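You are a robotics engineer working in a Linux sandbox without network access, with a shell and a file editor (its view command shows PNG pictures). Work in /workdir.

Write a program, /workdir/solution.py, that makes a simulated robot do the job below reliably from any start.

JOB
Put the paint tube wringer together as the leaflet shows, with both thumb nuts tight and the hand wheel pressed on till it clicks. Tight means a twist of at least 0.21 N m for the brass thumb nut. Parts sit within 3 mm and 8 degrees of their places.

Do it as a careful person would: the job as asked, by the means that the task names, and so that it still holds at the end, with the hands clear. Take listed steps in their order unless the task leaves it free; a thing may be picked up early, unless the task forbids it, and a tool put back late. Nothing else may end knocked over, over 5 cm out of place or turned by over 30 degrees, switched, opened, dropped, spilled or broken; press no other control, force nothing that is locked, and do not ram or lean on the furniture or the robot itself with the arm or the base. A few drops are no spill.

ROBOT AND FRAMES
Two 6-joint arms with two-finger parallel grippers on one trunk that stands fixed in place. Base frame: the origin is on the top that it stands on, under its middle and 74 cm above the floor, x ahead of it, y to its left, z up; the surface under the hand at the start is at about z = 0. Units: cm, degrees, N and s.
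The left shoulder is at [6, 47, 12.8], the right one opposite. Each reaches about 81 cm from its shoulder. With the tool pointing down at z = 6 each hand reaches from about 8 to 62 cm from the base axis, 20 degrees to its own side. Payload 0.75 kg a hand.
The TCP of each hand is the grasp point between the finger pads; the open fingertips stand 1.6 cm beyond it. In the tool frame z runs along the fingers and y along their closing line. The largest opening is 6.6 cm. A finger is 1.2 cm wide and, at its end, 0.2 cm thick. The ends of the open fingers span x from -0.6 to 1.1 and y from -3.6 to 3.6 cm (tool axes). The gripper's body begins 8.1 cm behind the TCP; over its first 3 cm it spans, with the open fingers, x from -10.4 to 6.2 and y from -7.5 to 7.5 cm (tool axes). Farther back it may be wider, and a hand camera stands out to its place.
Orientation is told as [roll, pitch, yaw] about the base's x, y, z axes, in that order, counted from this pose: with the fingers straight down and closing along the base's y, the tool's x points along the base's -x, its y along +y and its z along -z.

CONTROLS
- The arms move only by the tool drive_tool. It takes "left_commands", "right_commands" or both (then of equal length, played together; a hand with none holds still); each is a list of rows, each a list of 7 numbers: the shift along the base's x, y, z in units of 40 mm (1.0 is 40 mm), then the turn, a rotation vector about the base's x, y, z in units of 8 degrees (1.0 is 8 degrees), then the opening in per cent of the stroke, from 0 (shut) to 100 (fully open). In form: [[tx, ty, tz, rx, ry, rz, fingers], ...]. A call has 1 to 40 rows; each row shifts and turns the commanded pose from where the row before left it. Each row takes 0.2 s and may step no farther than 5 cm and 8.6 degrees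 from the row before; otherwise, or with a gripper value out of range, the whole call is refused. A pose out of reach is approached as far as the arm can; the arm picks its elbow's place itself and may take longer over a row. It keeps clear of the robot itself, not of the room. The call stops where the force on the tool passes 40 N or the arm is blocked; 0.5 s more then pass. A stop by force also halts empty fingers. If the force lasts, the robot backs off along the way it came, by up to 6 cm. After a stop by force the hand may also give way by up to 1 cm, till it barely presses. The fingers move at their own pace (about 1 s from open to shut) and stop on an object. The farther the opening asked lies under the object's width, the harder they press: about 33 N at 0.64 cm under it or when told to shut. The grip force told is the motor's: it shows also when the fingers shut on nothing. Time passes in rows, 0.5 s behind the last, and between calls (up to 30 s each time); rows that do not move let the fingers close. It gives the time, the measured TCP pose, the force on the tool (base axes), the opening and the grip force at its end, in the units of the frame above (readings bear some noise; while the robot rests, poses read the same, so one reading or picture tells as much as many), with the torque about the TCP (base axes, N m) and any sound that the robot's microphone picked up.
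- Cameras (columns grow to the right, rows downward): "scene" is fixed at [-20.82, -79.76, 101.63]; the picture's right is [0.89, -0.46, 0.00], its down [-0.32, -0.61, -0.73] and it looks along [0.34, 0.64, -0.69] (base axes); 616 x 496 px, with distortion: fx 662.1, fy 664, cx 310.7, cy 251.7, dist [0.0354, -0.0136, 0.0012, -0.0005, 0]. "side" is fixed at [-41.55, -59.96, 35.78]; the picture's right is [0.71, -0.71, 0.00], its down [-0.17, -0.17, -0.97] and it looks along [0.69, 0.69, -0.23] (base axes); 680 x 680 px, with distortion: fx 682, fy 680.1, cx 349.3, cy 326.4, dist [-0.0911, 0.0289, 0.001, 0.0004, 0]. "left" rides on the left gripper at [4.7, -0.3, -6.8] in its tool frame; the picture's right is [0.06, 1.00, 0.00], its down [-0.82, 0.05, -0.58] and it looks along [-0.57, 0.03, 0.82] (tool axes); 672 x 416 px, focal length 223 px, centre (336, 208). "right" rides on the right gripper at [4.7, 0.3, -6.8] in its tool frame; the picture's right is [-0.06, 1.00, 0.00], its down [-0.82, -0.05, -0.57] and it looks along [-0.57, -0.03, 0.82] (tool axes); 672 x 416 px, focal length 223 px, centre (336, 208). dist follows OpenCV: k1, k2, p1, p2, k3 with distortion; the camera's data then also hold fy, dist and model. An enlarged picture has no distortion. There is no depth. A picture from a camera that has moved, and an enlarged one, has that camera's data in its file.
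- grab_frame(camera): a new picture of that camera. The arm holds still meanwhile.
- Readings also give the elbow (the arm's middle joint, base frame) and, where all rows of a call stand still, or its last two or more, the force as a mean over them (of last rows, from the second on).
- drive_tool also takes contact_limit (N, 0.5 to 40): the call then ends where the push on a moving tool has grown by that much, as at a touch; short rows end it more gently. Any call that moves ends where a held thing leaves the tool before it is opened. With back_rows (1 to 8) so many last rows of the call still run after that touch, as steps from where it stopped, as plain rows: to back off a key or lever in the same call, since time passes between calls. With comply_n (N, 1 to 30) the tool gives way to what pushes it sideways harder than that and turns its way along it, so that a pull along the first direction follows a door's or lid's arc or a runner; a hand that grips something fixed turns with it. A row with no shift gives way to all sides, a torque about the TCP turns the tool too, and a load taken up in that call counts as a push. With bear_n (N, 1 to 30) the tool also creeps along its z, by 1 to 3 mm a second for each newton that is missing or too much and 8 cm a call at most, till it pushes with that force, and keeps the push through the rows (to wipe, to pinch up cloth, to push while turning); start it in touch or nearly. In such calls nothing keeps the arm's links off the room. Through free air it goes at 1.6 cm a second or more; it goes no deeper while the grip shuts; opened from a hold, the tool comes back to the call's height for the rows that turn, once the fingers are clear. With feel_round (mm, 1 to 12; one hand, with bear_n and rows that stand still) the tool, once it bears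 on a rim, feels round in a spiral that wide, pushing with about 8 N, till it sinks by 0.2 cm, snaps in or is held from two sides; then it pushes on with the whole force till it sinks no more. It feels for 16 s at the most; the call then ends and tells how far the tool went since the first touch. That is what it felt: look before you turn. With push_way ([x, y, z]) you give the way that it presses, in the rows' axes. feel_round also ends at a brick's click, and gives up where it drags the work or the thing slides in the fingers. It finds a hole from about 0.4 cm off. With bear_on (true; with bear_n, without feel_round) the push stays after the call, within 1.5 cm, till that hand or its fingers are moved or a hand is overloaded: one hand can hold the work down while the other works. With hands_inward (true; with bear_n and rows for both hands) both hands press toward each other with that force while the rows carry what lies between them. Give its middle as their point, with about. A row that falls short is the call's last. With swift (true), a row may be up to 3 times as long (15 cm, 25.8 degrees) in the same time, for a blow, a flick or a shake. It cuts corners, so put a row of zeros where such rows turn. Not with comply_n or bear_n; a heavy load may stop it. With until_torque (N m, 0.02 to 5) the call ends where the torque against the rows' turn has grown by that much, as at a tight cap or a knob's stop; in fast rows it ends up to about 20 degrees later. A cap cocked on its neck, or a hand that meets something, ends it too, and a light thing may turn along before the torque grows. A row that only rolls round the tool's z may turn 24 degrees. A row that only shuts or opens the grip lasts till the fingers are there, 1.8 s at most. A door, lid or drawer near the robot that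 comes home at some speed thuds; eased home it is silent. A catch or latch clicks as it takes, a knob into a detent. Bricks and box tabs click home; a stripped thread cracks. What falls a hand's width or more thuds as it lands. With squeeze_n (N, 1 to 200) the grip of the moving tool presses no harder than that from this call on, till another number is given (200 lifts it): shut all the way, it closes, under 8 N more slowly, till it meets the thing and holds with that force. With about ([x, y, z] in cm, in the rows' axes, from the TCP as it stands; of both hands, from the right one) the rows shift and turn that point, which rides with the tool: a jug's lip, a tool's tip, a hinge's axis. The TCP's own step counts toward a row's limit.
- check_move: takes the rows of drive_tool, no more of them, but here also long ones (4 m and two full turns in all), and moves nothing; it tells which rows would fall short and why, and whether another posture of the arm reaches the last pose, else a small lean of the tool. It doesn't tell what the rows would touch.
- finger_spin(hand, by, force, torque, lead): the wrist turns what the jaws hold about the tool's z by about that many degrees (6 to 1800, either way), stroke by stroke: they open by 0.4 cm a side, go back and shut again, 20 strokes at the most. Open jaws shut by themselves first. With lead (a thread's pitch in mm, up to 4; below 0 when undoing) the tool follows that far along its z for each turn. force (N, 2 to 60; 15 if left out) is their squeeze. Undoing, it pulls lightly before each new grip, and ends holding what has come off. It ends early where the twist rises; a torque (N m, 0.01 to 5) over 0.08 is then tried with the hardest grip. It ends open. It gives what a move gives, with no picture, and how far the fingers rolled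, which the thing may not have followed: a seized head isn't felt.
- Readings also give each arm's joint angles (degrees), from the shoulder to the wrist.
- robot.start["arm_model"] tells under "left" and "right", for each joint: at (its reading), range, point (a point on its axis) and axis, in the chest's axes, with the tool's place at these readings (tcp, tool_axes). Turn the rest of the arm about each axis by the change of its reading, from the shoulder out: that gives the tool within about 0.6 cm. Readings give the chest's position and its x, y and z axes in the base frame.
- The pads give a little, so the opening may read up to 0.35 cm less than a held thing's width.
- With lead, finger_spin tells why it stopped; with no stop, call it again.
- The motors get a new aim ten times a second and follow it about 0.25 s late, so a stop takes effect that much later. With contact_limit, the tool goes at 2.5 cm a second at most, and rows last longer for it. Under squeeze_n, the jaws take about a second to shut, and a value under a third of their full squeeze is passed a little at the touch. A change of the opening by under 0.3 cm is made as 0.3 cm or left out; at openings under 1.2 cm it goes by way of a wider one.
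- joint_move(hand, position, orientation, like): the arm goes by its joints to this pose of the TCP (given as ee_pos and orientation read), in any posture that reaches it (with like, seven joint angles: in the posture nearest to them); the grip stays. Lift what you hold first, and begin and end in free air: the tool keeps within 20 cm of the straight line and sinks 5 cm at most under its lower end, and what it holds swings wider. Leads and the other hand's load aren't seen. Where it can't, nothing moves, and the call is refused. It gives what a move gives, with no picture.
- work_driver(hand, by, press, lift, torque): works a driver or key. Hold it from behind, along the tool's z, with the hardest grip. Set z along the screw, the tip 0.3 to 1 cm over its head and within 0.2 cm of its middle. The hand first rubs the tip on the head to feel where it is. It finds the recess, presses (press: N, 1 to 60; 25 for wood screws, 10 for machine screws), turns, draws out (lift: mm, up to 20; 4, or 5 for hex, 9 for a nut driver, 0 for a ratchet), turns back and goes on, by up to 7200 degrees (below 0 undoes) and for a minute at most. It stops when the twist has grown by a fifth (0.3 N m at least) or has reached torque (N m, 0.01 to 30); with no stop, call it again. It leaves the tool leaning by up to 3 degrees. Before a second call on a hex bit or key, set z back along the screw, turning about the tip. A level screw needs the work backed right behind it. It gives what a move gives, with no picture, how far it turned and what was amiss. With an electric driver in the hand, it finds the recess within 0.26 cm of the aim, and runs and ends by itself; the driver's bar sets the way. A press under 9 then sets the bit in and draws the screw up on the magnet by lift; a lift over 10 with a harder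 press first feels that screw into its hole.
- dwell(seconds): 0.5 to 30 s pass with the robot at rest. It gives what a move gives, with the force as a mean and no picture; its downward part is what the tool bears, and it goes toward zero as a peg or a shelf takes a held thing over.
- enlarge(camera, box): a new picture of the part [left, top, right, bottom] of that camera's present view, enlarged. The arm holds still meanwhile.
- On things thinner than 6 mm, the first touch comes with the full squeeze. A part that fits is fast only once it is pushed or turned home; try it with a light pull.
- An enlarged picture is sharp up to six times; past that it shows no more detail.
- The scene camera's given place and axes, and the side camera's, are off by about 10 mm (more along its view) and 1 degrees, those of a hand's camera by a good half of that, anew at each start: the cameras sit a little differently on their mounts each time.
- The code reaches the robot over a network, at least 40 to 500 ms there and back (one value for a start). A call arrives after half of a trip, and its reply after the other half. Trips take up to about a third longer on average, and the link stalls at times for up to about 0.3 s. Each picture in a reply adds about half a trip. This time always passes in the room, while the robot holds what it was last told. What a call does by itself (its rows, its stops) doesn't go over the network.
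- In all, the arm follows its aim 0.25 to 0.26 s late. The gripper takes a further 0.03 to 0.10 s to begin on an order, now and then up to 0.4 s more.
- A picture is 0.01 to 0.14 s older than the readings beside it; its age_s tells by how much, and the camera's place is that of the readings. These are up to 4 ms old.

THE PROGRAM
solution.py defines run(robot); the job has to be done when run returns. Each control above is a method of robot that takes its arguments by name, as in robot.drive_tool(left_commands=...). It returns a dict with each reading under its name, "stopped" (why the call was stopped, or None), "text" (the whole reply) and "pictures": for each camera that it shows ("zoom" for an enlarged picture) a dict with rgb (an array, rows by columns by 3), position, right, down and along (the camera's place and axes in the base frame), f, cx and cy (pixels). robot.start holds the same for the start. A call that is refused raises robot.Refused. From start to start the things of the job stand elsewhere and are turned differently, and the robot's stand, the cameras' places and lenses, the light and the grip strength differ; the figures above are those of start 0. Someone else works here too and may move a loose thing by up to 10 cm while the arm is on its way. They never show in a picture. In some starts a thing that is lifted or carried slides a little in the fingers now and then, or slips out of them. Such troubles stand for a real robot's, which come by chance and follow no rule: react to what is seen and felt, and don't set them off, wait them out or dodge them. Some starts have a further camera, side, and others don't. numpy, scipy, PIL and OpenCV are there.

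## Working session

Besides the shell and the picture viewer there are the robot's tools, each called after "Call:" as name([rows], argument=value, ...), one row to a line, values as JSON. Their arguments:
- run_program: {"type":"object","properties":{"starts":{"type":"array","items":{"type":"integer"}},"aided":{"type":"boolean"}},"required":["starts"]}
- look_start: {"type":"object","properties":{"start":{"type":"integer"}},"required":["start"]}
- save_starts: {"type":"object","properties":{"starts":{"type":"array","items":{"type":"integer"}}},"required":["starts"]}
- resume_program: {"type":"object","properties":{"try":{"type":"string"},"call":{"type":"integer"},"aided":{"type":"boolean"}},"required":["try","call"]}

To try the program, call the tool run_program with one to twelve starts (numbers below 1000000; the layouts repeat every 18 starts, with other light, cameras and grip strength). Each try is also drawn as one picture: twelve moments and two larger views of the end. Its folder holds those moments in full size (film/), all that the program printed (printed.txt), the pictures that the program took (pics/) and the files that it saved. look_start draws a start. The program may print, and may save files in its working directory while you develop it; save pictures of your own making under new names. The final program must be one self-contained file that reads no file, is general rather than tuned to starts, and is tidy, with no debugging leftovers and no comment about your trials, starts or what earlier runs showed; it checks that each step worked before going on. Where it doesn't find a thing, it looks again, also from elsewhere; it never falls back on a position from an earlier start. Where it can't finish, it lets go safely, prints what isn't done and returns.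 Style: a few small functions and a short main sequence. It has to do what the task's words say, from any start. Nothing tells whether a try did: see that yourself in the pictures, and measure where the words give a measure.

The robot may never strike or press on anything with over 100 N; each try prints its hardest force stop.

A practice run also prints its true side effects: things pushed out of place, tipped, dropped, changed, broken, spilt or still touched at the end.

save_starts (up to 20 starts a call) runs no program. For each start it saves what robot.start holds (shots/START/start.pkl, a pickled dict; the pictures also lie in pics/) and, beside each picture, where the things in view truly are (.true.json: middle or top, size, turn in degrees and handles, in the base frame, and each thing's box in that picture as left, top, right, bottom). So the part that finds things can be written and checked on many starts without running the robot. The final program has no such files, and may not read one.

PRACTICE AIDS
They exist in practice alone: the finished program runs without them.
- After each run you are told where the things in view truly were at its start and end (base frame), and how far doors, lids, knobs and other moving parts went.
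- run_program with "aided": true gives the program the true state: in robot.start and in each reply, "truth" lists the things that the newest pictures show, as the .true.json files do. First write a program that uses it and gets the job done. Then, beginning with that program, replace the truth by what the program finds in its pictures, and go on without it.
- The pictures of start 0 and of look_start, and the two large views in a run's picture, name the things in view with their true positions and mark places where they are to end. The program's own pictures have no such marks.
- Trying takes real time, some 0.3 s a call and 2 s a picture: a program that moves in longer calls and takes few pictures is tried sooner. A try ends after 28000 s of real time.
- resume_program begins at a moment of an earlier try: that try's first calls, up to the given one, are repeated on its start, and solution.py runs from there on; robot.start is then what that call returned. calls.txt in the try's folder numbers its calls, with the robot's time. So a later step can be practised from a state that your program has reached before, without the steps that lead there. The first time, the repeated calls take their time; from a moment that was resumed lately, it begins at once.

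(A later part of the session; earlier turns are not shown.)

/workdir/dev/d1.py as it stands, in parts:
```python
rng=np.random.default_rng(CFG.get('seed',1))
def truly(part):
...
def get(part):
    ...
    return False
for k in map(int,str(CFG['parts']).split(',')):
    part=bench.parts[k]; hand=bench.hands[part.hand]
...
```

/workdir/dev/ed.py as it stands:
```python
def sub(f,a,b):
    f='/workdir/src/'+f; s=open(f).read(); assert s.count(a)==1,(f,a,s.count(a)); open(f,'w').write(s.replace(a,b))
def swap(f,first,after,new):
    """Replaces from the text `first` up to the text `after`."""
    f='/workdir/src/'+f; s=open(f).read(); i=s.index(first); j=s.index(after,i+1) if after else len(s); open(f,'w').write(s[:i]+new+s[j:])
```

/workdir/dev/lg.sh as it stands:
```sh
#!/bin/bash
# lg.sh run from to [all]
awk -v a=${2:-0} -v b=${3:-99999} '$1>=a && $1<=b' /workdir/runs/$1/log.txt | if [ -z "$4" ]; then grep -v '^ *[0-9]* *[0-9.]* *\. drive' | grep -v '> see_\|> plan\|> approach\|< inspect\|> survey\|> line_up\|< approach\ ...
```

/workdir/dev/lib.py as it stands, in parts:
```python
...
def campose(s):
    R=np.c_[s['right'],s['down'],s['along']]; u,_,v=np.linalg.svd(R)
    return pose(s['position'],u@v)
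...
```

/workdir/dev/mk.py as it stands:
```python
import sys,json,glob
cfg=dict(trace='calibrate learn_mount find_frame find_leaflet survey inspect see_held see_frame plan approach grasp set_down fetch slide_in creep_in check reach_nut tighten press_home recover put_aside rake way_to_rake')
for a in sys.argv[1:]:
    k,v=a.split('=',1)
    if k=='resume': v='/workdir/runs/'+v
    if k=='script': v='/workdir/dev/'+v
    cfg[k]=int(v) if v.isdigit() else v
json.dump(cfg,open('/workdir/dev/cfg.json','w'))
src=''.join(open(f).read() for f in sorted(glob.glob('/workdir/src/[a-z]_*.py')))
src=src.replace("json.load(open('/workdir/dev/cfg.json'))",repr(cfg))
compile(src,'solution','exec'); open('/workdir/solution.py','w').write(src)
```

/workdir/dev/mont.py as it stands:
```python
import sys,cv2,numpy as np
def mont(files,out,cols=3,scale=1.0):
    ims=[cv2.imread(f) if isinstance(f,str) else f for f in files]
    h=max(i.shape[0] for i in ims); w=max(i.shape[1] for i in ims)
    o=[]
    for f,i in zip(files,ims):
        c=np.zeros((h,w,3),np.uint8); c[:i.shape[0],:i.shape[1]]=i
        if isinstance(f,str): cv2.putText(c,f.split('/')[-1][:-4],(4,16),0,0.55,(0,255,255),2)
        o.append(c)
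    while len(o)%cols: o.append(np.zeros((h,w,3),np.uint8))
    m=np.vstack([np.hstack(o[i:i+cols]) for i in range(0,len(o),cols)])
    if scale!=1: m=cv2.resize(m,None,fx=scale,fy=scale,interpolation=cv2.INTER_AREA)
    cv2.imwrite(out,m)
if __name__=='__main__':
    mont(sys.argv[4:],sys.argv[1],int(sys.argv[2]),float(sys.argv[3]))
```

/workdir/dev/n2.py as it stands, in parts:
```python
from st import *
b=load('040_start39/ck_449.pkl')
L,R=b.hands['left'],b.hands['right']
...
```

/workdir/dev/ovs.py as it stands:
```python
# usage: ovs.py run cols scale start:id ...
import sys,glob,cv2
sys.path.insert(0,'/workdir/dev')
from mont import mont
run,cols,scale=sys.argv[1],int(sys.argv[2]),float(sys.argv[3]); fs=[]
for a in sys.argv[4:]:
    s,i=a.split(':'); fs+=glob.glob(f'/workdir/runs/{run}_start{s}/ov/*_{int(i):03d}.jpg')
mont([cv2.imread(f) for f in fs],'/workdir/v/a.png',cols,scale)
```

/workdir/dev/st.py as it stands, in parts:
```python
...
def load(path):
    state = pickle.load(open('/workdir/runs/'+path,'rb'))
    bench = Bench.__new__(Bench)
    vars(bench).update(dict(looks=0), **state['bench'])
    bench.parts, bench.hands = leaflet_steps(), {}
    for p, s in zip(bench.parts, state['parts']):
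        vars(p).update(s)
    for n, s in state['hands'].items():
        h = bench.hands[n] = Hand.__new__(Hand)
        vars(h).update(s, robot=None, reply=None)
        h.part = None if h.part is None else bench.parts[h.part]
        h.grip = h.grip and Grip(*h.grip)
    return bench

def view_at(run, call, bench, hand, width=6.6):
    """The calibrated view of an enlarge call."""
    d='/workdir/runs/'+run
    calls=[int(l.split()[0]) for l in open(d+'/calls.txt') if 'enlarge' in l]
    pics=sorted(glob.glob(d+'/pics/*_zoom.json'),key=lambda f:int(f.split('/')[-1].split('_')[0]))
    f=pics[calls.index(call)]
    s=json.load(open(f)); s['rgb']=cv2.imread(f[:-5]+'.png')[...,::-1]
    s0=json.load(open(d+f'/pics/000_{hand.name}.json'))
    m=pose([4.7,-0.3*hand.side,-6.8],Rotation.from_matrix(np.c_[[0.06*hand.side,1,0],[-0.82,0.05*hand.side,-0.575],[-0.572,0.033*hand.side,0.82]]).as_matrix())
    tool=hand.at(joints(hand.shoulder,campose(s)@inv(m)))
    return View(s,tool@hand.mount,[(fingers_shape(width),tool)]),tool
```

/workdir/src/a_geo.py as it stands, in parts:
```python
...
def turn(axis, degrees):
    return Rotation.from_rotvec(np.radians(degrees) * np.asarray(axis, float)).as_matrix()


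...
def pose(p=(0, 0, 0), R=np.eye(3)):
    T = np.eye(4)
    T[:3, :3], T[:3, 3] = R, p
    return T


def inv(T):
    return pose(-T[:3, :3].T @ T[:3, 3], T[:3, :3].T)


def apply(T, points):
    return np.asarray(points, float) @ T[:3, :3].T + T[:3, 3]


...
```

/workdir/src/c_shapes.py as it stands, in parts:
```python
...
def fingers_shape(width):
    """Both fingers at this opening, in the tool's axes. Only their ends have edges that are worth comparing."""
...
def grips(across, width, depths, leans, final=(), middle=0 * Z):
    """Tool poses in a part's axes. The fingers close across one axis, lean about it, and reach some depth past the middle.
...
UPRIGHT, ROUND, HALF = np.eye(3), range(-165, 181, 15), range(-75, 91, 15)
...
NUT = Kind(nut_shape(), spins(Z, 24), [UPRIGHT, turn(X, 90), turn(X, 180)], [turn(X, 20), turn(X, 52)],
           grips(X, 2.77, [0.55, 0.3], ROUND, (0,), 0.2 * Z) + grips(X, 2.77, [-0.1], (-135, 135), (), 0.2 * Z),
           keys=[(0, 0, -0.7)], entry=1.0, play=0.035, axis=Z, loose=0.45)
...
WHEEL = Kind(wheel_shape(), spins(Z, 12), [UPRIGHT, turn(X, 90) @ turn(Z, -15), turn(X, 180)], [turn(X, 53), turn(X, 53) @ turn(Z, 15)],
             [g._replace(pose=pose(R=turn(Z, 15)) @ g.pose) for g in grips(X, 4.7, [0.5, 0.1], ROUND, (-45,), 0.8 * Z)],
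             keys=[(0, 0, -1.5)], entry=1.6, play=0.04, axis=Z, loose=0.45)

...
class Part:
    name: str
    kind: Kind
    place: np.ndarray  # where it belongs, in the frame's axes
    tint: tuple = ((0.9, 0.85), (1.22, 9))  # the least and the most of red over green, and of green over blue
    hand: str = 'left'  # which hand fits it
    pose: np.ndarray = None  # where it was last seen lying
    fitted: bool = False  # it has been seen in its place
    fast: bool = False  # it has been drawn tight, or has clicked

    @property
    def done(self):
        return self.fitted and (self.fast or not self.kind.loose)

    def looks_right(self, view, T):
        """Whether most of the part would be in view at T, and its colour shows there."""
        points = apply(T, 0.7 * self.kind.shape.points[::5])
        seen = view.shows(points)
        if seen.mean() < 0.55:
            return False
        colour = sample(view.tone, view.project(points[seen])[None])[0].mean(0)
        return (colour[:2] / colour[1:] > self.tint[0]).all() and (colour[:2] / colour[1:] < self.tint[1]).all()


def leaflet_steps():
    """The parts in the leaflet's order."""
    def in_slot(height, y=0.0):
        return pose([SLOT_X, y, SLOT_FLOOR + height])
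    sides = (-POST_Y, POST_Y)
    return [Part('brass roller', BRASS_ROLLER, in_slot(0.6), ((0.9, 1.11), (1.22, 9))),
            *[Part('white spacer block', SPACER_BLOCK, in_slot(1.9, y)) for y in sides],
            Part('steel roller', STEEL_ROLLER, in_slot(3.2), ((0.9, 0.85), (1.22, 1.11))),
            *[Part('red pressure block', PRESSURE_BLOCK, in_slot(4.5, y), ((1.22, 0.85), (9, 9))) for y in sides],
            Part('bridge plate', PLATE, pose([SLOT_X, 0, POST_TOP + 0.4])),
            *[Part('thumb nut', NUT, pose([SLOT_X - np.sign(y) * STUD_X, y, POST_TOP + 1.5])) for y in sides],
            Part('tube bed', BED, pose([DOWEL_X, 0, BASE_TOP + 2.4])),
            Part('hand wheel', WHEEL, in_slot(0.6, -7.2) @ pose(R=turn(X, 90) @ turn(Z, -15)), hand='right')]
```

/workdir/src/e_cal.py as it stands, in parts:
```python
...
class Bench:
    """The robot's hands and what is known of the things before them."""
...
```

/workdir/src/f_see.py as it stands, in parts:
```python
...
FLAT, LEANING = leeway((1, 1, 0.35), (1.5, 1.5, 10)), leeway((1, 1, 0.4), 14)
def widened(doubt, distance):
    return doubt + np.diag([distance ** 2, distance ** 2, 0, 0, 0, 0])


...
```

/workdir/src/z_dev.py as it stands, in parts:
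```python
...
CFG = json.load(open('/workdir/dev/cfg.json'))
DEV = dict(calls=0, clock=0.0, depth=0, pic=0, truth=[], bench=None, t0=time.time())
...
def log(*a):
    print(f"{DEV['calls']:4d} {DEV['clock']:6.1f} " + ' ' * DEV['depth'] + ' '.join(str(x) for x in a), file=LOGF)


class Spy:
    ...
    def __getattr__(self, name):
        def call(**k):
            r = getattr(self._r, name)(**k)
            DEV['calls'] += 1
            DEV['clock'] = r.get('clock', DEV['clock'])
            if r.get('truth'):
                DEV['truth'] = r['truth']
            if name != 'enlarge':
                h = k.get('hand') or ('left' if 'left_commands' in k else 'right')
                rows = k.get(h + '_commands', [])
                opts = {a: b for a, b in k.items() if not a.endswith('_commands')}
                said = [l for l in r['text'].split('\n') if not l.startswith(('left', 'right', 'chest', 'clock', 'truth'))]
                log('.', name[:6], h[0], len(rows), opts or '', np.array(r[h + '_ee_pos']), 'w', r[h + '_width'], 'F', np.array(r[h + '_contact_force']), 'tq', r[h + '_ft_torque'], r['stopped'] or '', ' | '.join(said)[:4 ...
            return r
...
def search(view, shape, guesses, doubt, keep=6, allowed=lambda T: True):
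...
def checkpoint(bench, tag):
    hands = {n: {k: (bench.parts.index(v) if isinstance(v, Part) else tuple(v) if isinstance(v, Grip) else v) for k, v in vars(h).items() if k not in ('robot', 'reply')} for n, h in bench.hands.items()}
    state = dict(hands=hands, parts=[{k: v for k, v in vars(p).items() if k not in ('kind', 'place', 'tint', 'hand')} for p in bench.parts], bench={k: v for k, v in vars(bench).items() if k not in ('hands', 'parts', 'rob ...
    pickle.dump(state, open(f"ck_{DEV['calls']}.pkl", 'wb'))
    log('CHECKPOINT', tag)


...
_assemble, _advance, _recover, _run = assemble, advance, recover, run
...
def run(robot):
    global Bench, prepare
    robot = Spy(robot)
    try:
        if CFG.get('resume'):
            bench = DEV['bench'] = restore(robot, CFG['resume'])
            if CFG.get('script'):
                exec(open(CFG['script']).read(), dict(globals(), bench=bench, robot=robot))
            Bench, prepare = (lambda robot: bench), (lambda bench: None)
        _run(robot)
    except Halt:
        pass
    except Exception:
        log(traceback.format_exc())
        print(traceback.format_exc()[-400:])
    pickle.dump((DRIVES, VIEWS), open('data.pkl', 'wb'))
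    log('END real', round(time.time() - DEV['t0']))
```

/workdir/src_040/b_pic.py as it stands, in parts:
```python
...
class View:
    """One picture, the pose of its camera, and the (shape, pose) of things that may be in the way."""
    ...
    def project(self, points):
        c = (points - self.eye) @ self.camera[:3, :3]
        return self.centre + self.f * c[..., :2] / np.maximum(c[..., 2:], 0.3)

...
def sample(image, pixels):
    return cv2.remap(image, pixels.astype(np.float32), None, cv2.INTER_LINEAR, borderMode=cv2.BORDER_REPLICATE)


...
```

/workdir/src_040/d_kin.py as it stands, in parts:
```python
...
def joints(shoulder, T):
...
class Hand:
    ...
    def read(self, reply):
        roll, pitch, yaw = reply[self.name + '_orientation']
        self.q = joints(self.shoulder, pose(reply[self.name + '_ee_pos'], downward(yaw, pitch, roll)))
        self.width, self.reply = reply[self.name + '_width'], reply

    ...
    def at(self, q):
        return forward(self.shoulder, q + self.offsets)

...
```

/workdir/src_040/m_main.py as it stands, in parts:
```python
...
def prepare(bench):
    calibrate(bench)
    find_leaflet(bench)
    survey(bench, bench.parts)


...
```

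```bash
cd /workdir; cat runs/042_start39/printed.txt; dev/lg.sh 042_start39 449 520 | cut -c1-200 | head -70
```

```text
thumb nut: it keeps lying elsewhere
thumb nut: it keeps lying elsewhere
thumb nut: no hand can get at it
thumb nut: it keeps lying elsewhere
thumb nut: it keeps lying elsewhere
 449 1039.1 see NUT 0.26 [ 9.71 -9.11 2.29] rot [18.4 20.4 84.7] true [10.5, -8.5, 0.7] yaw -4.0 tilt 180 #5 up [-0.04 0.42 0.91] no [0. 0.21 0. 0. 0. 0.26 0.25 0. ]
 449 1039.1 > inspect right thumb nut [10.43 -8.84 0.8 ] 4
 450 1039.1 see NUT 0.34 [10.24 -8.53 1.4 ] rot [90.6 -3.8 -3.6] true [10.5, -8.5, 0.7] yaw -4.0 tilt 180 #6 up [ 0. 1. -0.01] no [0. 0.34 0. 0. 0.3 0.29]
 452 1051.3 > inspect right thumb nut [10.64 -9.37 0.85]
 453 1051.3 see NUT 0.62 [10.38 -9.04 0.82] rot [-179.5 -2. -0.3] true [10.5, -8.5, 0.7] yaw -4.0 tilt 180 #7 up [ 0. -0.01 -1. ] OK [0.51 0.42 0.62 0.51 0.44 0.41]
 453 1051.3 < survey None cpu 6.2
 453 1051.3 < plan (right,grip(w2.77 z[ 0. -0.71 0.71] p[ 0. 1.2 -1. ] False),[10.38 -9.04 0.82],[12. -6. 1.39]) cpu 2.2
 454 1067.2 > inspect right thumb nut [10.38 -9.04 0.82]
 455 1067.2 see NUT 0.28 [10.92 -7.5 1.96] rot [ 17. 48.6 126.3] true [10.5, -8.5, 0.7] yaw -4.0 tilt 180 #8 up [-0.05 0.66 0.75] no [0. 0.22 0. 0. 0. 0.25 0.28 0. ]
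 455 1067.2 > inspect right thumb nut [10.38 -9.04 0.82] 4
 456 1067.2 see NUT 0.32 [10.84 -8.1 1.11] rot [ 79. -52.2 -51.8] true [10.5, -8.5, 0.7] yaw -4.0 tilt 180 #9 up [ 0. 1. -0.01] no [0. 0.32 0. 0. 0.3 0.31]
 459 1084.3 > inspect left thumb nut [10.4 -8.39 0.84]
 460 1084.3 see NUT 0.57 [10.26 -8.45 0.43] rot [-1. 0.7 0.4] true [10.5, -8.5, 0.7] yaw -4.0 tilt 180 #10 up [-0.01 -0.02 1. ] OK [0.57 0.4 0. 0.57 0.55 0.48]
 460 1084.3 < survey None cpu 4.7
 460 1084.3 < plan (left,grip(w2.77 z[ 0. 0. -1.] p[0. 0. 1.25] True),[10.26 -8.45 0.72],None) cpu 0.9
 461 1095.2 > inspect left thumb nut [10.26 -8.45 0.43]
 462 1095.2 see NUT 0.63 [10.37 -8.79 0.84] rot [-179.7 1.3 0.6] true [10.5, -8.5, 0.7] yaw -4.0 tilt 180 #11 up [-0.01 -0. -1. ] OK [0.48 0.22 0.63 0.47 0.48 0.46 0.34 0.48]
 462 1095.2 < plan (right,grip(w2.77 z[ 0. -0.71 0.71] p[ 0. 1.2 -1. ] False),[10.37 -8.79 0.84],[12. -6. 1.39]) cpu 1.5
 464 1112.0 > inspect right thumb nut [10.37 -8.79 0.84]
 465 1112.0 see NUT 0.28 [11.06 -7.49 1.94] rot [ 24.6 44.2 134.2] true [10.5, -8.5, 0.7] yaw -4.0 tilt 180 #12 up [0.11 0.62 0.78] no [0. 0.24 0. 0. 0. 0.23 0.28 0. ]
 465 1112.0 > inspect right thumb nut [10.37 -8.79 0.84] 4
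 466 1112.0 see NUT 0.35 [14.4 -4.21 1.59] rot [ 11.5 5.8 117.7] true [10.5, -8.5, 0.7] yaw -4.0 tilt 180 #13 up [0.1 0.16 0.98] no [0. 0.33 0. 0. 0.35 0.3 ]
 468 1123.4 > inspect right thumb nut [10.19 -8.76 0.56]
 469 1123.4 see NUT 0.76 [10.26 -8.95 0.76] rot [-180. -1.2 0.4] true [10.5, -8.5, 0.7] yaw -4.0 tilt 180 #14 up [-0. -0. -1.] OK [0.58 0.5 0.76]
 469 1123.4 < survey None cpu 7.4
 469 1123.4 < plan (left,grip(w2.77 z[ 0. -0.71 0.71] p[ 0. 1.2 -1. ] False),[10.26 -8.95 0.76],[10. 8. 1.39]) cpu 1.5
 471 1141.0 > inspect left thumb nut [10.26 -8.95 0.76]
 472 1141.0 see NUT 0.26 [10.22 -8.87 0.98] rot [15.5 -5.4 -9.2] true [10.5, -8.5, 0.7] yaw -4.0 tilt 180 #15 up [0.07 0.27 0.96] no [0. 0.11 0. 0. 0. 0.26 0.19 0. ]
 472 1141.0 > inspect left thumb nut [10.26 -8.95 0.76] 4
 473 1141.0 see NUT 0.38 [10.18 -9.01 1.05] rot [14.9 -6.5 -2.3] true [10.5, -8.5, 0.7] yaw -4.0 tilt 180 #16 up [0.11 0.26 0.96] no [0. 0.27 0. 0. 0.38 0.31]
 475 1151.2 > inspect left thumb nut [44.85 18.16 1.29]
 476 1151.2 see NUT 0.31 [44.67 18.22 1.55] rot [73.7 59.1 60.7] true [28.0, 0.3, 12.0] yaw 63.0 tilt 0 #17 up [0. 1. 0.02] no [0.2 0.31 0.17 0.23 0.25 0.24]
 476 1151.2 > inspect left thumb nut [49.03 17.75 1.38]
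 477 1151.2 see NUT 0.43 [50.34 17.33 1.55] rot [ 17.1 124.1 113.9] true [28.0, 0.3, 12.0] yaw 63.0 tilt 0 #18 up [-0. 1. -0.09] no [0.29 0.43 0.24 0.31 0.29 0.34]
 477 1151.2 > inspect left thumb nut [30.93 9.57 3.32]
 478 1151.2 see NUT 0.30 [31.41 8.48 2.03] rot [40.5 36. 70. ] true [28.0, 0.3, 12.0] yaw 63.0 tilt 0 #19 up [-0.05 0.77 0.64] no [0. 0.29 0. 0. 0.29 0.3 ]
 481 1171.7 > inspect right thumb nut [10.21 -8.35 0.04]
 482 1171.7 see NUT 0.61 [10.3 -9.02 0.61] rot [-179.6 -0.2 0.8] true [10.5, -8.5, 0.7] yaw -4.0 tilt 180 #20 up [-0.01 -0.01 -1. ] OK [0.58 0.3 0.61 0.58 0.58 0.43]
 482 1171.7 < survey None cpu 25.5
 482 1171.7 < plan (left,grip(w2.77 z[ 0. -0.71 0.71] p[ 0. 1.2 -1. ] False),[10.3 -9.02 0.71],[10. 8. 1.39]) cpu 2.3
 484 1194.7 > inspect left thumb nut [10.3 -9.02 0.61]
 485 1194.7 see NUT 0.25 [10.49 -8.15 0.13] rot [ 21.4 -3.6 -15.7] true [10.5, -8.5, 0.7] yaw -4.0 tilt 180 #21 up [0.01 0.37 0.93] no [0. 0.16 0. 0. 0.23 0.25 0.18 0. ]
 485 1194.7 > inspect left thumb nut [10.3 -9.02 0.61] 4
 486 1194.7 see NUT 0.31 [10.21 -9.08 0.99] rot [16.2 -6.4 -5.5] true [10.5, -8.5, 0.7] yaw -4.0 tilt 180 #22 up [0.1 0.28 0.95] no [0. 0.3 0. 0. 0.31 0.27]
 488 1205.3 > inspect left thumb nut [10.35 -8.41 0.6 ]
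 489 1205.3 see NUT 0.67 [10.21 -8.49 0.35] rot [-179.4 -0.6 0.3] true [10.5, -8.5, 0.7] yaw -4.0 tilt 180 #23 up [-0. -0.01 -1. ] OK [0.55 0.55 0.67 0.48 0.55 0.53]
 489 1205.3 < survey None cpu 12.1
 489 1205.3 < plan (left,grip(w2.77 z[ 0. -0.71 0.71] p[ 0. 1.2 -1. ] False),[10.21 -8.49 0.71],[10. 8. 1.39]) cpu 2.3
 490 1224.8 > inspect left thumb nut [10.21 -8.49 0.35]
 491 1224.8 see NUT 0.27 [ 9.35 -10.12 0.23] rot [21.7 -2.9 -3.6] true [10.5, -8.5, 0.7] yaw -4.0 tilt 180 #24 up [0.04 0.37 0.93] no [0. 0.16 0. 0. 0. 0.27 0.21 0. ]
 491 1224.8 > inspect left thumb nut [10.21 -8.49 0.35] 4
 492 1224.8 see NUT 0.37 [ 9.31 -10.25 0.27] rot [22.8 -2. -4. ] true [10.5, -8.5, 0.7] yaw -4.0 tilt 180 #25 up [0.02 0.39 0.92] no [0. 0.32 0. 0. 0.37 0.3 ]
 495 1238.3 > inspect right thumb nut [10.24 -8.75 0.21]
 496 1238.3 see NUT 0.70 [10.38 -8.85 0.86] rot [179.8 -4.2 -0.4] true [10.5, -8.5, 0.7] yaw -4.0 tilt 180 #26 up [-0. 0. -1.] OK [0.47 0.3 0.7 0.48 0.48 0.4 ]
 496 1238.3 < survey None cpu 7.9
 496 1238.3 < plan (right,grip(w2.77 z[ 0. -0.71 0.71] p[ 0. 1.2 -1. ] False),[10.38 -8.85 0.86],[12. -6. 1.39]) cpu 1.5
 497 1254.7 > inspect right thumb nut [10.38 -8.85 0.86]
 498 1254.7 see NUT 0.29 [10.82 -7.69 1.97] rot [ 20.9 52. 127. ] true [10.5, -8.5, 0.7] yaw -4.0 tilt 180 #27 up [-0.01 0.7 0.71] no [0. 0.23 0. 0. 0. 0.25 0.29 0. ]
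 498 1254.7 > inspect right thumb nut [10.38 -8.85 0.86] 4
 499 1254.7 see NUT 0.36 [10.91 -8.16 1.05] rot [ 77.9 -56.9 -55.5] true [10.5, -8.5, 0.7] yaw -4.0 tilt 180 #28 up [ 0. 1. -0.02] no [0. 0.36 0. 0. 0.34 0.31]
 499 1254.7 ! approach it keeps lying elsewhere
 499 1254.7 ! fetch it keeps lying elsewhere
 499 1254.7 CHECKPOINT mishap thumb nut
 499 1254.7 > recover thumb nut
 505 1275.2 > check left thumb nut grip(w2.77 z[ 0. 0. -1.] p[0. 0. 1.25] True)
 506 1275.2 see FRAME 0.44 [24.05 4.51 0.12] rot [-0. 0.1 3.3] true [24.2, 4.6, 6.5] yaw -87.0 tilt 0 #29
 506 1275.2 see BRIDGED 0.69 [24.01 4.47 -0.02] rot [0.3 0.4 3.3] #30
 507 1275.2 see NUT 0.22 [24.28 9.28 11.83] rot [ 2.3 -0.3 3.9] true [28.0, 0.3, 12.0] yaw 63.0 tilt 0 #31
 507 1275.2 < check False cpu 1.8
 508 1284.9 > check left thumb nut grip(w2.77 z[ 0. 0. -1.] p[0. 0. 1.25] True)
```

```bash
cd /workdir && python3 dev/ovs.py 042 3 0.7 39:8 39:9 39:15 39:16 39:10 39:11; tail -1 runs/042_start39/log.txt; grep -o 'cpu [0-9.]*' runs/042_start39/log.txt | wc -l;  grep '! fetch\|! approach' runs/042_start39/log.txt | head -3; uptime
```

```text
 874 2768.7 END real 3838
275
 499 1254.7  ! approach it keeps lying elsewhere
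 499 1254.7 ! fetch it keeps lying elsewhere
 614 1714.5  ! approach it keeps lying elsewhere
 19:20:10 up 10:58,  0 users,  load average: 0.08, 0.25, 0.28
```

View /workdir/v/a.png

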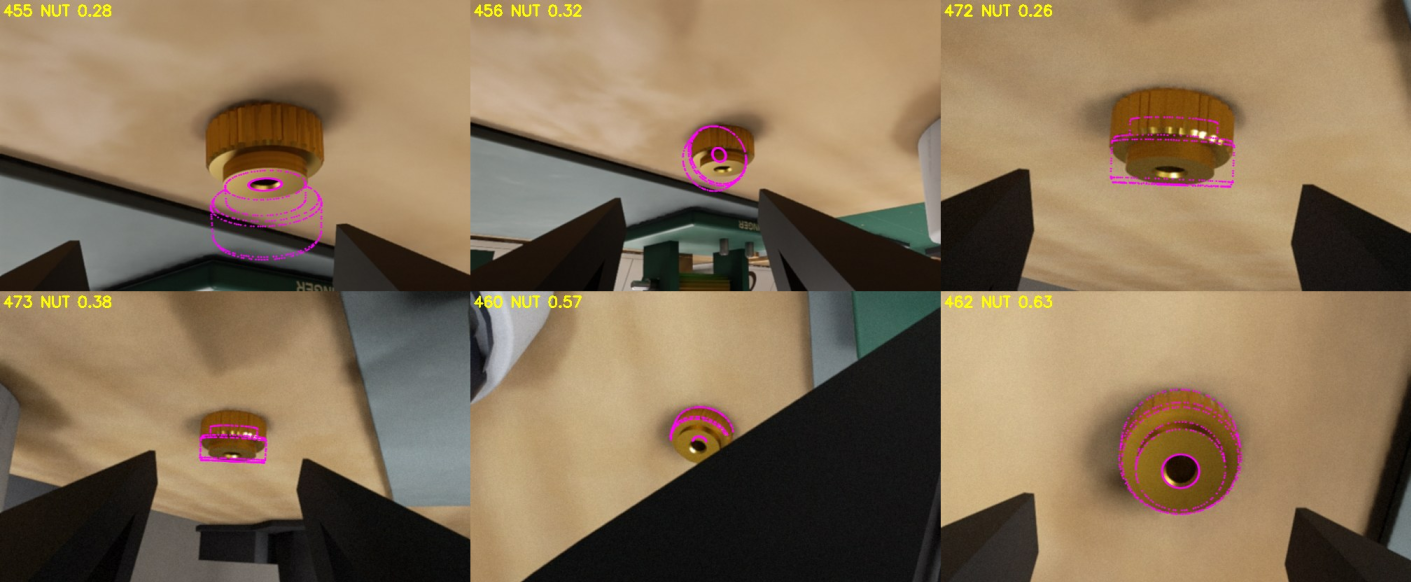

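```bash
cd /workdir/dev && cat > n4.py <<'EOF'
from st import *
import re
b=load('040_start39/ck_449.pkl')
def view2(run,call,first,hand,width):
    d='/workdir/runs/'+run
    calls=[int(l.split()[0]) for l in open(d+'/calls.txt') if 'enlarge' in l and int(l.split()[0])>first]
    pics=sorted(glob.glob(d+'/pics/*_zoom.json'),key=lambda f:int(f.split('/')[-1].split('_')[0]))
    pics=pics[-len(calls):]
    f=pics[calls.index(call)]
    s=json.load(open(f)); s['rgb']=cv2.imread(f[:-5]+'.png')[...,::-1]
    m=pose([4.7,-0.3*hand.side,-6.8],Rotation.from_matrix(np.c_[[0.06*hand.side,1,0],[-0.82,0.05*hand.side,-0.575],[-0.572,0.033*hand.side,0.82]]).as_matrix())
    tool=hand.at(joints(hand.shoulder,campose(s)@inv(m)))
    return View(s,tool@hand.mount,[(fingers_shape(width),tool)])
for call,h in [(455,'right'),(472,'left'),(462,'left')]:
    v=view2('042_start39',call,439,b.hands[h],3.8)
    a,T=search(v,NUT.shape,[pose([10.38,-8.9,.7],turn(X,180))],widened(FLAT,1.2))
    pts=apply(T,0.7*NUT.shape.points[::5]); c=sample(v.tone,v.project(pts)[None])[0].mean(0)
    print(call,round(a,2),T[:3,3],c[:2]/c[1:])
EOF
head -3 ../runs/042_start39/calls.txt; ls ../runs/042_start39/pics | head -5; python3 n4.py
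```

```text
1 5.2 s drive_tool
2 5.3 s enlarge
3 12.0 s drive_tool
492_zoom.json
492_zoom.png
493_zoom.json
493_zoom.png
494_zoom.json
455 0.68 [10.17 -8.32  1.12] [1.25 1.95]
472 0.67 [10.22 -8.78  0.81] [1.24 2.08]
462 0.63 [10.39 -8.78  0.94] [1.18 1.98]
```

```bash
cd /workdir/dev && python3 - <<'EOF'
from ed import *
sub('c_shapes.py',"tint: tuple = ((0.9, 0.85), (1.22, 9))","tint: tuple = ((0.9, 0.85), (1.6, 9))")
sub('c_shapes.py',"((0.9, 1.11), (1.22, 9))),","((0.9, 1.11), (1.6, 9))),")
sub('c_shapes.py',"in_slot(1.9, y)) for y","in_slot(1.9, y), ((0.9, 0.85), (1.22, 9))) for y")
sub('z_dev.py',"""            DEV['calls'] += 1
""","""            DEV['calls'] += 1
            if time.time() - DEV['t0'] > CFG.get('real', 1e9):
                raise Halt
""")
sub('z_dev.py',"""    log('CHECKPOINT', tag)""","""    log('CHECKPOINT', tag, 'real', round(time.time() - DEV['t0']), 'cpu', round(time.process_time()))""")
s=open('n4.py').read(); i,j=s.index('def view2'),s.index('for call,h in')
open('st.py','a').write('\n'+s[i:j])
EOF
cd .. && python3 dev/mk.py resume=040_start39/ck_439.pkl stop=9 mishaps=3 real=700
```

```text
(no output)
```

Call:
resume_program(try="040_start39", call=439, aided=true)

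```text
start 39: the program ran to its end; ended at 1323 s after 165 calls; force stops 0; side effects: none; picture: runs/043_start39/film.png
truly, at the start (base frame, cm): brass roller middle [20.0, 23.2, 2.4], turned -56.0 degrees; steel roller middle [26.5, 24.0, 2.4], turned -57.0 degrees; white spacer block middle [15.0, 2.7, 0.8], turned -150.0 degrees; red pressure block middle [23.9, -23.6, 1.3], turned -50.0 degrees; white spacer block middle [25.6, -12.8, 1.3], turned 33.0 degrees; red pressure block middle [15.0, -29.8, 0.7], turned 52.0 degrees; bridge plate middle [34.5, 24.0, 1.8], turned -90.0 degrees; tube bed middle [34.9, 7.7, 3.0], turned 1.0 degrees; brass thumb nut middle [28.6, -6.4, 1.3], turned 81.0 degrees; brass thumb nut middle [1.8, -18.4, 0.7], turned -30.0 degrees; hand wheel middle [39.3, -24.6, 2.1], turned -102.0 degrees; wringer frame middle [24.0, 4.0, 6.5], turned -90.0 degrees; wringer board middle [28.0, 4.0, 1.3], turned -90.0 degrees; wringer leaflet middle [54.1, -1.0, 13.3], turned -92.0 degrees
truly, at the end (base frame, cm): brass roller middle [26.7, 4.8, 5.8], turned -167.0 degrees; steel roller middle [26.5, 5.6, 8.4], turned 9.0 degrees; white spacer block middle [27.2, 1.1, 7.1], turned -81.0 degrees; red pressure block middle [25.8, 10.1, 9.7], turned -81.0 degrees; white spacer block middle [25.9, 10.1, 7.1], turned 99.0 degrees; red pressure block middle [27.2, 1.1, 9.7], turned 99.0 degrees; bridge plate middle [26.5, 5.6, 10.9], turned -81.0 degrees; tube bed middle [34.9, 7.7, 3.0], turned 1.0 degrees; brass thumb nut middle [28.7, 1.4, 12.0], turned 69.0 degrees; brass thumb nut middle [24.4, 9.9, 12.0], turned -172.0 degrees; hand wheel middle [39.3, -24.6, 2.1], turned -102.0 degrees; wringer frame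 middle [24.6, 5.4, 6.5], turned -81.0 degrees; wringer board middle [27.9, 4.1, 1.3], turned -90.0 degrees; wringer leaflet middle [54.1, -1.0, 13.3], turned -92.0 degrees
thumb nut: it left the fingers
```

```bash
cd /workdir; cat runs/043_start39/printed.txt; dev/lg.sh 043_start39 445 560 | cut -c1-200 | head -70
```

```text
thumb nut: it left the fingers
 445 1023.6 > inspect right thumb nut [10.49 -8.83 0.61]
 446 1023.6 see NUT 0.68 [10.41 -8.84 0.79] rot [180. 0.9 -0.3] true [10.5, -8.5, 0.7] yaw -4.0 tilt 180 #3 up [-0. 0. -1.] OK [0.54 0.29 0.68 0.55 0.56 0.42]
 446 1023.6 < survey None cpu 13.8
 446 1023.6 < plan (right,grip(w2.77 z[ 0. -0.71 0.71] p[ 0. 1.2 -1. ] False),[10.41 -8.84 0.79],[12. -6. 1.39]) cpu 1.5
 447 1037.3 > inspect right thumb nut [10.41 -8.84 0.79]
 448 1037.3 see NUT 0.69 [10.13 -8.37 0.98] rot [-179.6 1.6 -0.1] true [10.5, -8.5, 0.7] yaw -4.0 tilt 180 #4 up [ 0. -0.01 -1. ] OK [0.41 0.2 0.69 0.69 0.39 0.26 0.33 0.69]
 448 1037.3 > grasp right thumb nut grip(w2.77 z[ 0. -0.71 0.71] p[ 0. 1.2 -1. ] False) [10.13 -8.37 0.98]
 450 1042.2 see NUT 0.69 [10.16 -8.34 0.91] rot [-165.9 68.3 -0.1] true [10.5, -8.5, 0.7] yaw -4.0 tilt 180 #5
 454 1046.5 see NUT 0.67 [10.28 -8.18 4.84] rot [-165.5 67.6 -0.2] true [10.5, -8.4, 4.7] yaw -4.0 tilt 180 #6
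 454 1046.5 < see_held 0.17 cpu 0.3
 454 1046.5 > set_down right [12. -6. 1.39]
 455 1049.0 ! set_down it left the fingers
 455 1049.0 ! fetch it left the fingers
 455 1049.0 CHECKPOINT mishap thumb nut real 66 cpu 21
 455 1049.0 > recover thumb nut
 461 1065.2 > check left thumb nut grip(w2.77 z[ 0. 0. -1.] p[0. 0. 1.25] True)
 462 1065.2 see FRAME 0.51 [24. 4.54 0.02] rot [0.1 0.4 3.3] true [24.2, 4.6, 6.5] yaw -87.0 tilt 0 #7
 462 1065.2 see BRIDGED 0.73 [23.99 4.53 -0.01] rot [0.4 0.4 3.3] #8
 463 1065.2 see NUT 0.21 [24.3 9.28 11.83] rot [-0.4 -2.3 3.8] true [28.0, 0.3, 12.0] yaw 63.0 tilt 0 #9
 463 1065.2 < check False cpu 1.5
 464 1074.7 > check left thumb nut grip(w2.77 z[ 0. 0. -1.] p[0. 0. 1.25] True)
 465 1074.7 see FRAME 0.48 [24.39 4.51 0.18] rot [ 0.2 -0.8 3.3] true [24.2, 4.6, 6.5] yaw -87.0 tilt 0 #10
 465 1074.7 see BRIDGED 0.72 [24.34 4.55 -0.05] rot [ 0.6 -0.7 3.2] #11
 466 1074.7 see NUT 0.17 [24.38 8.82 11.8 ] rot [ 0.1 -0.5 3. ] true [28.0, 0.3, 12.0] yaw 63.0 tilt 0 #12
 466 1074.7 < check False cpu 1.5
 466 1074.7 < recover None cpu 3.1
 466 1074.7 CHECKPOINT before thumb nut real 97 cpu 24
 466 1074.7 > fetch thumb nut
 468 1084.9 > inspect left thumb nut [45.04 19.6 0.78]
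 469 1084.9 see NUT 0.48 [43.74 19.63 1.3 ] rot [47.4 51.4 72.8] true [28.0, 0.3, 12.0] yaw 63.0 tilt 0 #13 up [-0.1 0.9 0.43] no [0.28 0.35 0.24 0.3 0.29 0.48]
 469 1084.9 > inspect left thumb nut [31.05 9.04 1.51]
 470 1084.9 see NUT 0.42 [32.66 10.04 1.24] rot [51.5 0.8 2.4] true [28.0, 0.3, 12.0] yaw 63.0 tilt 0 #14 up [0.01 0.78 0.62] no [0.22 0.39 0.21 0.23 0.22 0.42]
 470 1084.9 > inspect left thumb nut [19.89 19.14 0.75]
 471 1084.9 see NUT 0.31 [19.6 20.15 1.92] rot [63.8 1.7 -1.4] true [28.0, 0.3, 12.0] yaw 63.0 tilt 0 #15 up [-0.04 0.9 0.44] no [0.21 0.23 0.18 0.26 0.24 0.31]
 473 1102.2 > inspect right thumb nut [ 5.51 -12.73 0.25]
 474 1102.2 see NUT 0.78 [ 5.66 -12.98 0.61] rot [-0.4 0.5 2.9] true [5.9, -12.6, 0.7] yaw -98.0 tilt 0 #16 up [-0.01 -0.01 1. ] OK [0.78 0.22 0.39]
 474 1102.2 < survey None cpu 21.3
 474 1102.2 < plan (right,grip(w2.77 z[ 0. 0. -1.] p[0. 0. 1.25] True),[ 5.66 -12.98 0.71],[12. -6. 0.7]) cpu 2.7
 475 1117.7 > inspect right thumb nut [ 5.66 -12.98 0.61]
 476 1117.7 see NUT 0.77 [ 5.66 -12.62 0.84] rot [-0.4 0.3 1.5] true [5.9, -12.6, 0.7] yaw -98.0 tilt 0 #17 up [-0. -0.01 1. ] OK [0.77 0.26 0.4 0.77]
 476 1117.7 > grasp right thumb nut grip(w2.77 z[ 0. 0. -1.] p[0. 0. 1.25] True) [ 5.66 -12.62 0.84]
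 478 1121.1 see NUT 0.79 [ 5.63 -12.58 0.8 ] rot [ 0.2 0.3 168.2] true [5.9, -12.6, 0.7] yaw -98.0 tilt 0 #18
 479 1122.7 nudge [-0.33 0.24 0. ] -> [-0.1 0.07 0. ] 1 calls
 483 1126.5 see NUT 0.67 [ 5.47 -12.3 5.02] rot [ 0.8 0.7 169.1] true [5.7, -12.3, 4.9] yaw -98.0 tilt 0 #19
 483 1126.5 < see_held 0.02 cpu 0.2
 483 1126.5 > set_down right [12. -6. 0.7]
 485 1131.9 see NUT 0.75 [12.22 -6.22 3.35] rot [ -1.3 -0.3 121.3] true [12.5, -6.2, 3.3] yaw -145.0 tilt 1 #20
 485 1131.9 < see_held 0.02 cpu 0.2
 488 1137.2 > inspect right thumb nut [11.99 -6.11 0.79]
 489 1137.2 see NUT 0.82 [12.06 -6.14 0.78] rot [-0.1 0.2 -0.8] true [12.3, -6.1, 0.7] yaw -145.0 tilt 0 #21 up [-0. -0. 1.] OK [0.82 0.29 0.41 0.8 ]
 489 1137.2 < plan (left,grip(w2.77 z[ 0. 0. -1.] p[0. 0. 1.25] True),[12.06 -6.14 0.78],None) cpu 1.0
 491 1151.0 > inspect left thumb nut [12.06 -6.14 0.78]
 492 1151.0 see NUT 0.67 [12.12 -6.38 0.74] rot [ 0.2 0.8 -3.1] true [12.3, -6.1, 0.7] yaw -145.0 tilt 0 #22 up [-0.01 0. 1. ] OK [0.67 0.2 0.35 0.67 0.67 0.67 0.29 0.67]
 492 1151.0 > grasp left thumb nut grip(w2.77 z[ 0. 0. -1.] p[0. 0. 1.25] True) [12.12 -6.38 0.74]
 494 1155.1 see NUT 0.67 [12.11 -6.38 0.75] rot [ 0.4 0.4 14.1] true [12.3, -6.1, 0.7] yaw -145.0 tilt 0 #23
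 498 1159.3 see NUT 0.54 [12.11 -6.65 4.75] rot [ 0.1 0.5 13. ] true [12.2, -6.4, 4.8] yaw -146.0 tilt 0 #24
 498 1159.3 see NUT 0.54 [12.11 -6.65 4.75] rot [ 0. 0.4 12.4] true [12.2, -6.4, 4.8] yaw -146.0 tilt 0 #25
 498 1159.3 see NUT 0.54 [12.11 -6.65 4.75] rot [ 0. 0.5 12.6] true [12.2, -6.4, 4.8] yaw -146.0 tilt 0 #26
 498 1159.3 < see_held 0.04 cpu 1.5
 499 1165.0 CHECKPOINT holding thumb nut real 225 cpu 57
 499 1165.0 > slide_in left
 501 1166.4 see NUT 0.54 [24.18 8.97 15.55] rot [ 1. -0.4 -0.1] true [24.4, 9.1, 15.6] yaw -158.0 tilt 1 #27
 501 1166.4 see NUT 0.54 [24.18 8.97 15.56] rot [ 1.1 -0.3 -0.1] true [24.4, 9.1, 15.6] yaw -158.0 tilt 1 #28
 501 1166.4 see NUT 0.54 [24.18 8.97 15.55] rot [ 1. -0.3 -0.2] true [24.4, 9.1, 15.6] yaw -158.0 tilt 1 #29
 501 1166.4 < see_held 0.03 cpu 1.4
 502 1166.4 see FRAME 0.45 [24.07 4.43 0.12] rot [-0.1 0. 3.3] true [24.2, 4.6, 6.5] yaw -87.0 tilt 0 #30
 502 1166.4 see BRIDGED 0.73 [24.05 4.42 0.04] rot [0.3 0.3 3.3] #31
 504 1170.2 see NUT 0.57 [24.28 9.03 13.54] rot [1.1 0.2 0.5] true [24.5, 9.1, 13.5] yaw -158.0 tilt 0 #32
 504 1170.2 see NUT 0.57 [24.28 9.03 13.54] rot [1.2 0.2 0.3] true [24.5, 9.1, 13.5] yaw -158.0 tilt 0 #33
 504 1170.2 see NUT 0.57 [24.28 9.03 13.54] rot [1.1 0.2 0.4] true [24.5, 9.1, 13.5] yaw -158.0 tilt 0 #34
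```

```bash
cd /workdir && for d in runs/040_*; do echo $d $(stat -c %y $d/ck_*.pkl | sort | head -1 | cut -c12-19) $(stat -c %y $d/log.txt | cut -c12-19) $(tail -1 $d/log.txt); done; cd dev && python3 - <<'EOF'
from ed import *
sub('c_shapes.py',"grips(X, 2.77, [-0.1], (-135, 135), (), 0.2 * Z)","grips(X, 2.77, [0.55], (-135, 135), (), -0.25 * Z)")
sub('c_shapes.py',"grips(X, 4.7, [0.5, 0.1], ROUND, (-45,), 0.8 * Z)]","\n              grips(X, 4.7, [0.5], ROUND, (-45,), 0.8 * Z) + grips(X, 4.7, [0.6], (-135, 135), (), 0.45 * Z)]")
sub('c_shapes.py',"for g in \n","for g in\n")
sub('z_dev.py',"""        _run(robot)
""","""        elif CFG.get('script'):
            bench = DEV['bench'] = Bench(robot)
            prepare(bench)
            exec(open(CFG['script']).read(), dict(globals(), bench=bench, robot=robot))
        _run(robot)
""")
s=open('d1.py').read()
s=s.replace("rng=np.random.default_rng(CFG.get('seed',1))","rng=np.random.default_rng(int(abs(np.sum(robot.start['pictures']['scene']['position']))*100)+CFG.get('seed',0))")
s=s.replace("for k in map(int,str(CFG['parts']).split(',')):","for k in rng.permutation([int(x) for x in str(CFG['parts']).split(',')]):")
open('d1.py','w').write(s)
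EOF
python3 r1.py | cut -c1-200 | sed -n '11,26p'
```

```text
runs/040_start36 15:40:21 16:21:21 504 1719.2 END real 3232
runs/040_start37 15:41:13 16:06:37 520 1046.9 END real 2279
runs/040_start39 15:45:10 17:14:41 2321 3406.2 END real 6432
runs/040_start40 15:40:49 16:07:06 521 1083.8 END real 2335
runs/040_start42 15:41:56 16:13:41 608 1341.9 END real 2737
runs/040_start43 15:41:42 16:12:21 560 1281.2 END real 2651
runs/040_start44 15:40:51 16:11:59 562 1279.8 END real 2671
runs/040_start45 15:41:34 16:12:21 549 1261.0 END real 2692
runs/040_start46 15:43:07 16:11:12 535 1226.3 END real 2552
runs/040_start53 15:41:19 16:13:04 543 1378.3 END real 2693
thumb nut [ 0.  0. -1.] 10 r[ 0.  -0.7  0.7] [12. -4.  1.][0. 1. 0.] r[ 0.  -1.  -0.3] [12. -4.  1.][-0.    0.41  0.91] l[ 0.  0. -1.] 4.5
thumb nut [ 0.  0. -1.] 75 r[ 0.  -0.7  0.7] [12. -4.  1.][0. 1. 0.] r[ 0.  -1.  -0.3] [12. -4.  1.][-0.    0.41  0.91] l[ 0.  0. -1.] 4.9
thumb nut [0. 1. 0.] 10 l[ 0.  -1.  -0.3] [12. -4.  1.][-0.    0.41  0.91] l[ 0.  0. -1.] 3.0
thumb nut [0. 1. 0.] 75 l[ 0.  -1.  -0.3] [12. -4.  1.][-0.    0.41  0.91] l[ 0.  0. -1.] 3.0
tube bed [ 0.  0. -1.] 10 l[ 0.  -0.7  0.7] [16. -8.  3.][0. 1. 0.] r[ 0.  -0.7 -0.7] [16. -8.  2.][0. 0. 1.] l[ 0.3  0.  -1. ] 0.9
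tube bed [ 0.  0. -1.] 75 l[ 0.  -0.7  0.7] [16. -8.  3.][0. 1. 0.] r[ 0.  -0.7 -0.7] [16. -8.  2.][0. 0. 1.] l[ 0.3  0.  -1. ] 0.9
tube bed [0. 1. 0.] 10 l[ 0.  -0.7 -0.7] [16. -8.  2.][0. 0. 1.] l[ 0.3  0.  -1. ] 0.5
tube bed [0. 1. 0.] 75 l[ 0.  -0.7 -0.7] [16. -8.  2.][0. 0. 1.] l[ 0.3  0.  -1. ] 0.5
tube bed [-1.  0.  0.] 10 l[ 1.  0. -0.] [16. -8.  2.][-1.  0.  0.] r[-0.7  0.  -0.7] [16. -8.  2.][0. 0. 1.] l[ 0.3  0.  -1. ] 1.0
tube bed [-1.  0.  0.] 75 l[-0.7  0.  -0.7] [16. -8.  2.][0. 0. 1.] l[ 0.3  0.  -1. ] 0.7
hand wheel [ 0.  0. -1.] 10 l[ 0.2 -0.7  0.7] [16. -8.  2.][-0.26  0.97  0.  ] r[ 0.2 -0.7 -0.7] 0.6
hand wheel [ 0.  0. -1.] 75 l[ 0.2 -0.7  0.7] [16. -8.  2.][-0.26  0.97  0.  ] r[ 0.2 -0.7 -0.7] 0.5
hand wheel [0. 0. 1.] 10 r[ 0.2 -0.7 -0.7] 0.2
hand wheel [0. 0. 1.] 75 r[ 0.2 -0.7 -0.7] 0.2
hand wheel [0. 1. 0.] 10 r[ 0.2 -0.7 -0.7] 0.1
hand wheel [0. 1. 0.] 75 l[ 0.3 -1.  -0. ] [16. -8.  2.][-0.26  0.97  0.  ] r[ 0.2 -0.7 -0.7] 0.5
```

```bash
cd /workdir && (cd dev; python3 -c "
exec(open('r1.py').read().split('# flips')[0])
import resource; print(resource.getrusage(resource.RUSAGE_SELF).ru_maxrss/1024,'MB')" | tail -1); free -m | head -2; python3 dev/mk.py script=d1.py parts=0,1,3,4,6,7,8,9,10 drops=2 tries=2 real=3000
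```

```text
125.03125 MB
               total        used        free      shared  buff/cache   available
Mem:            3984         368        3517          13         341        3616
```

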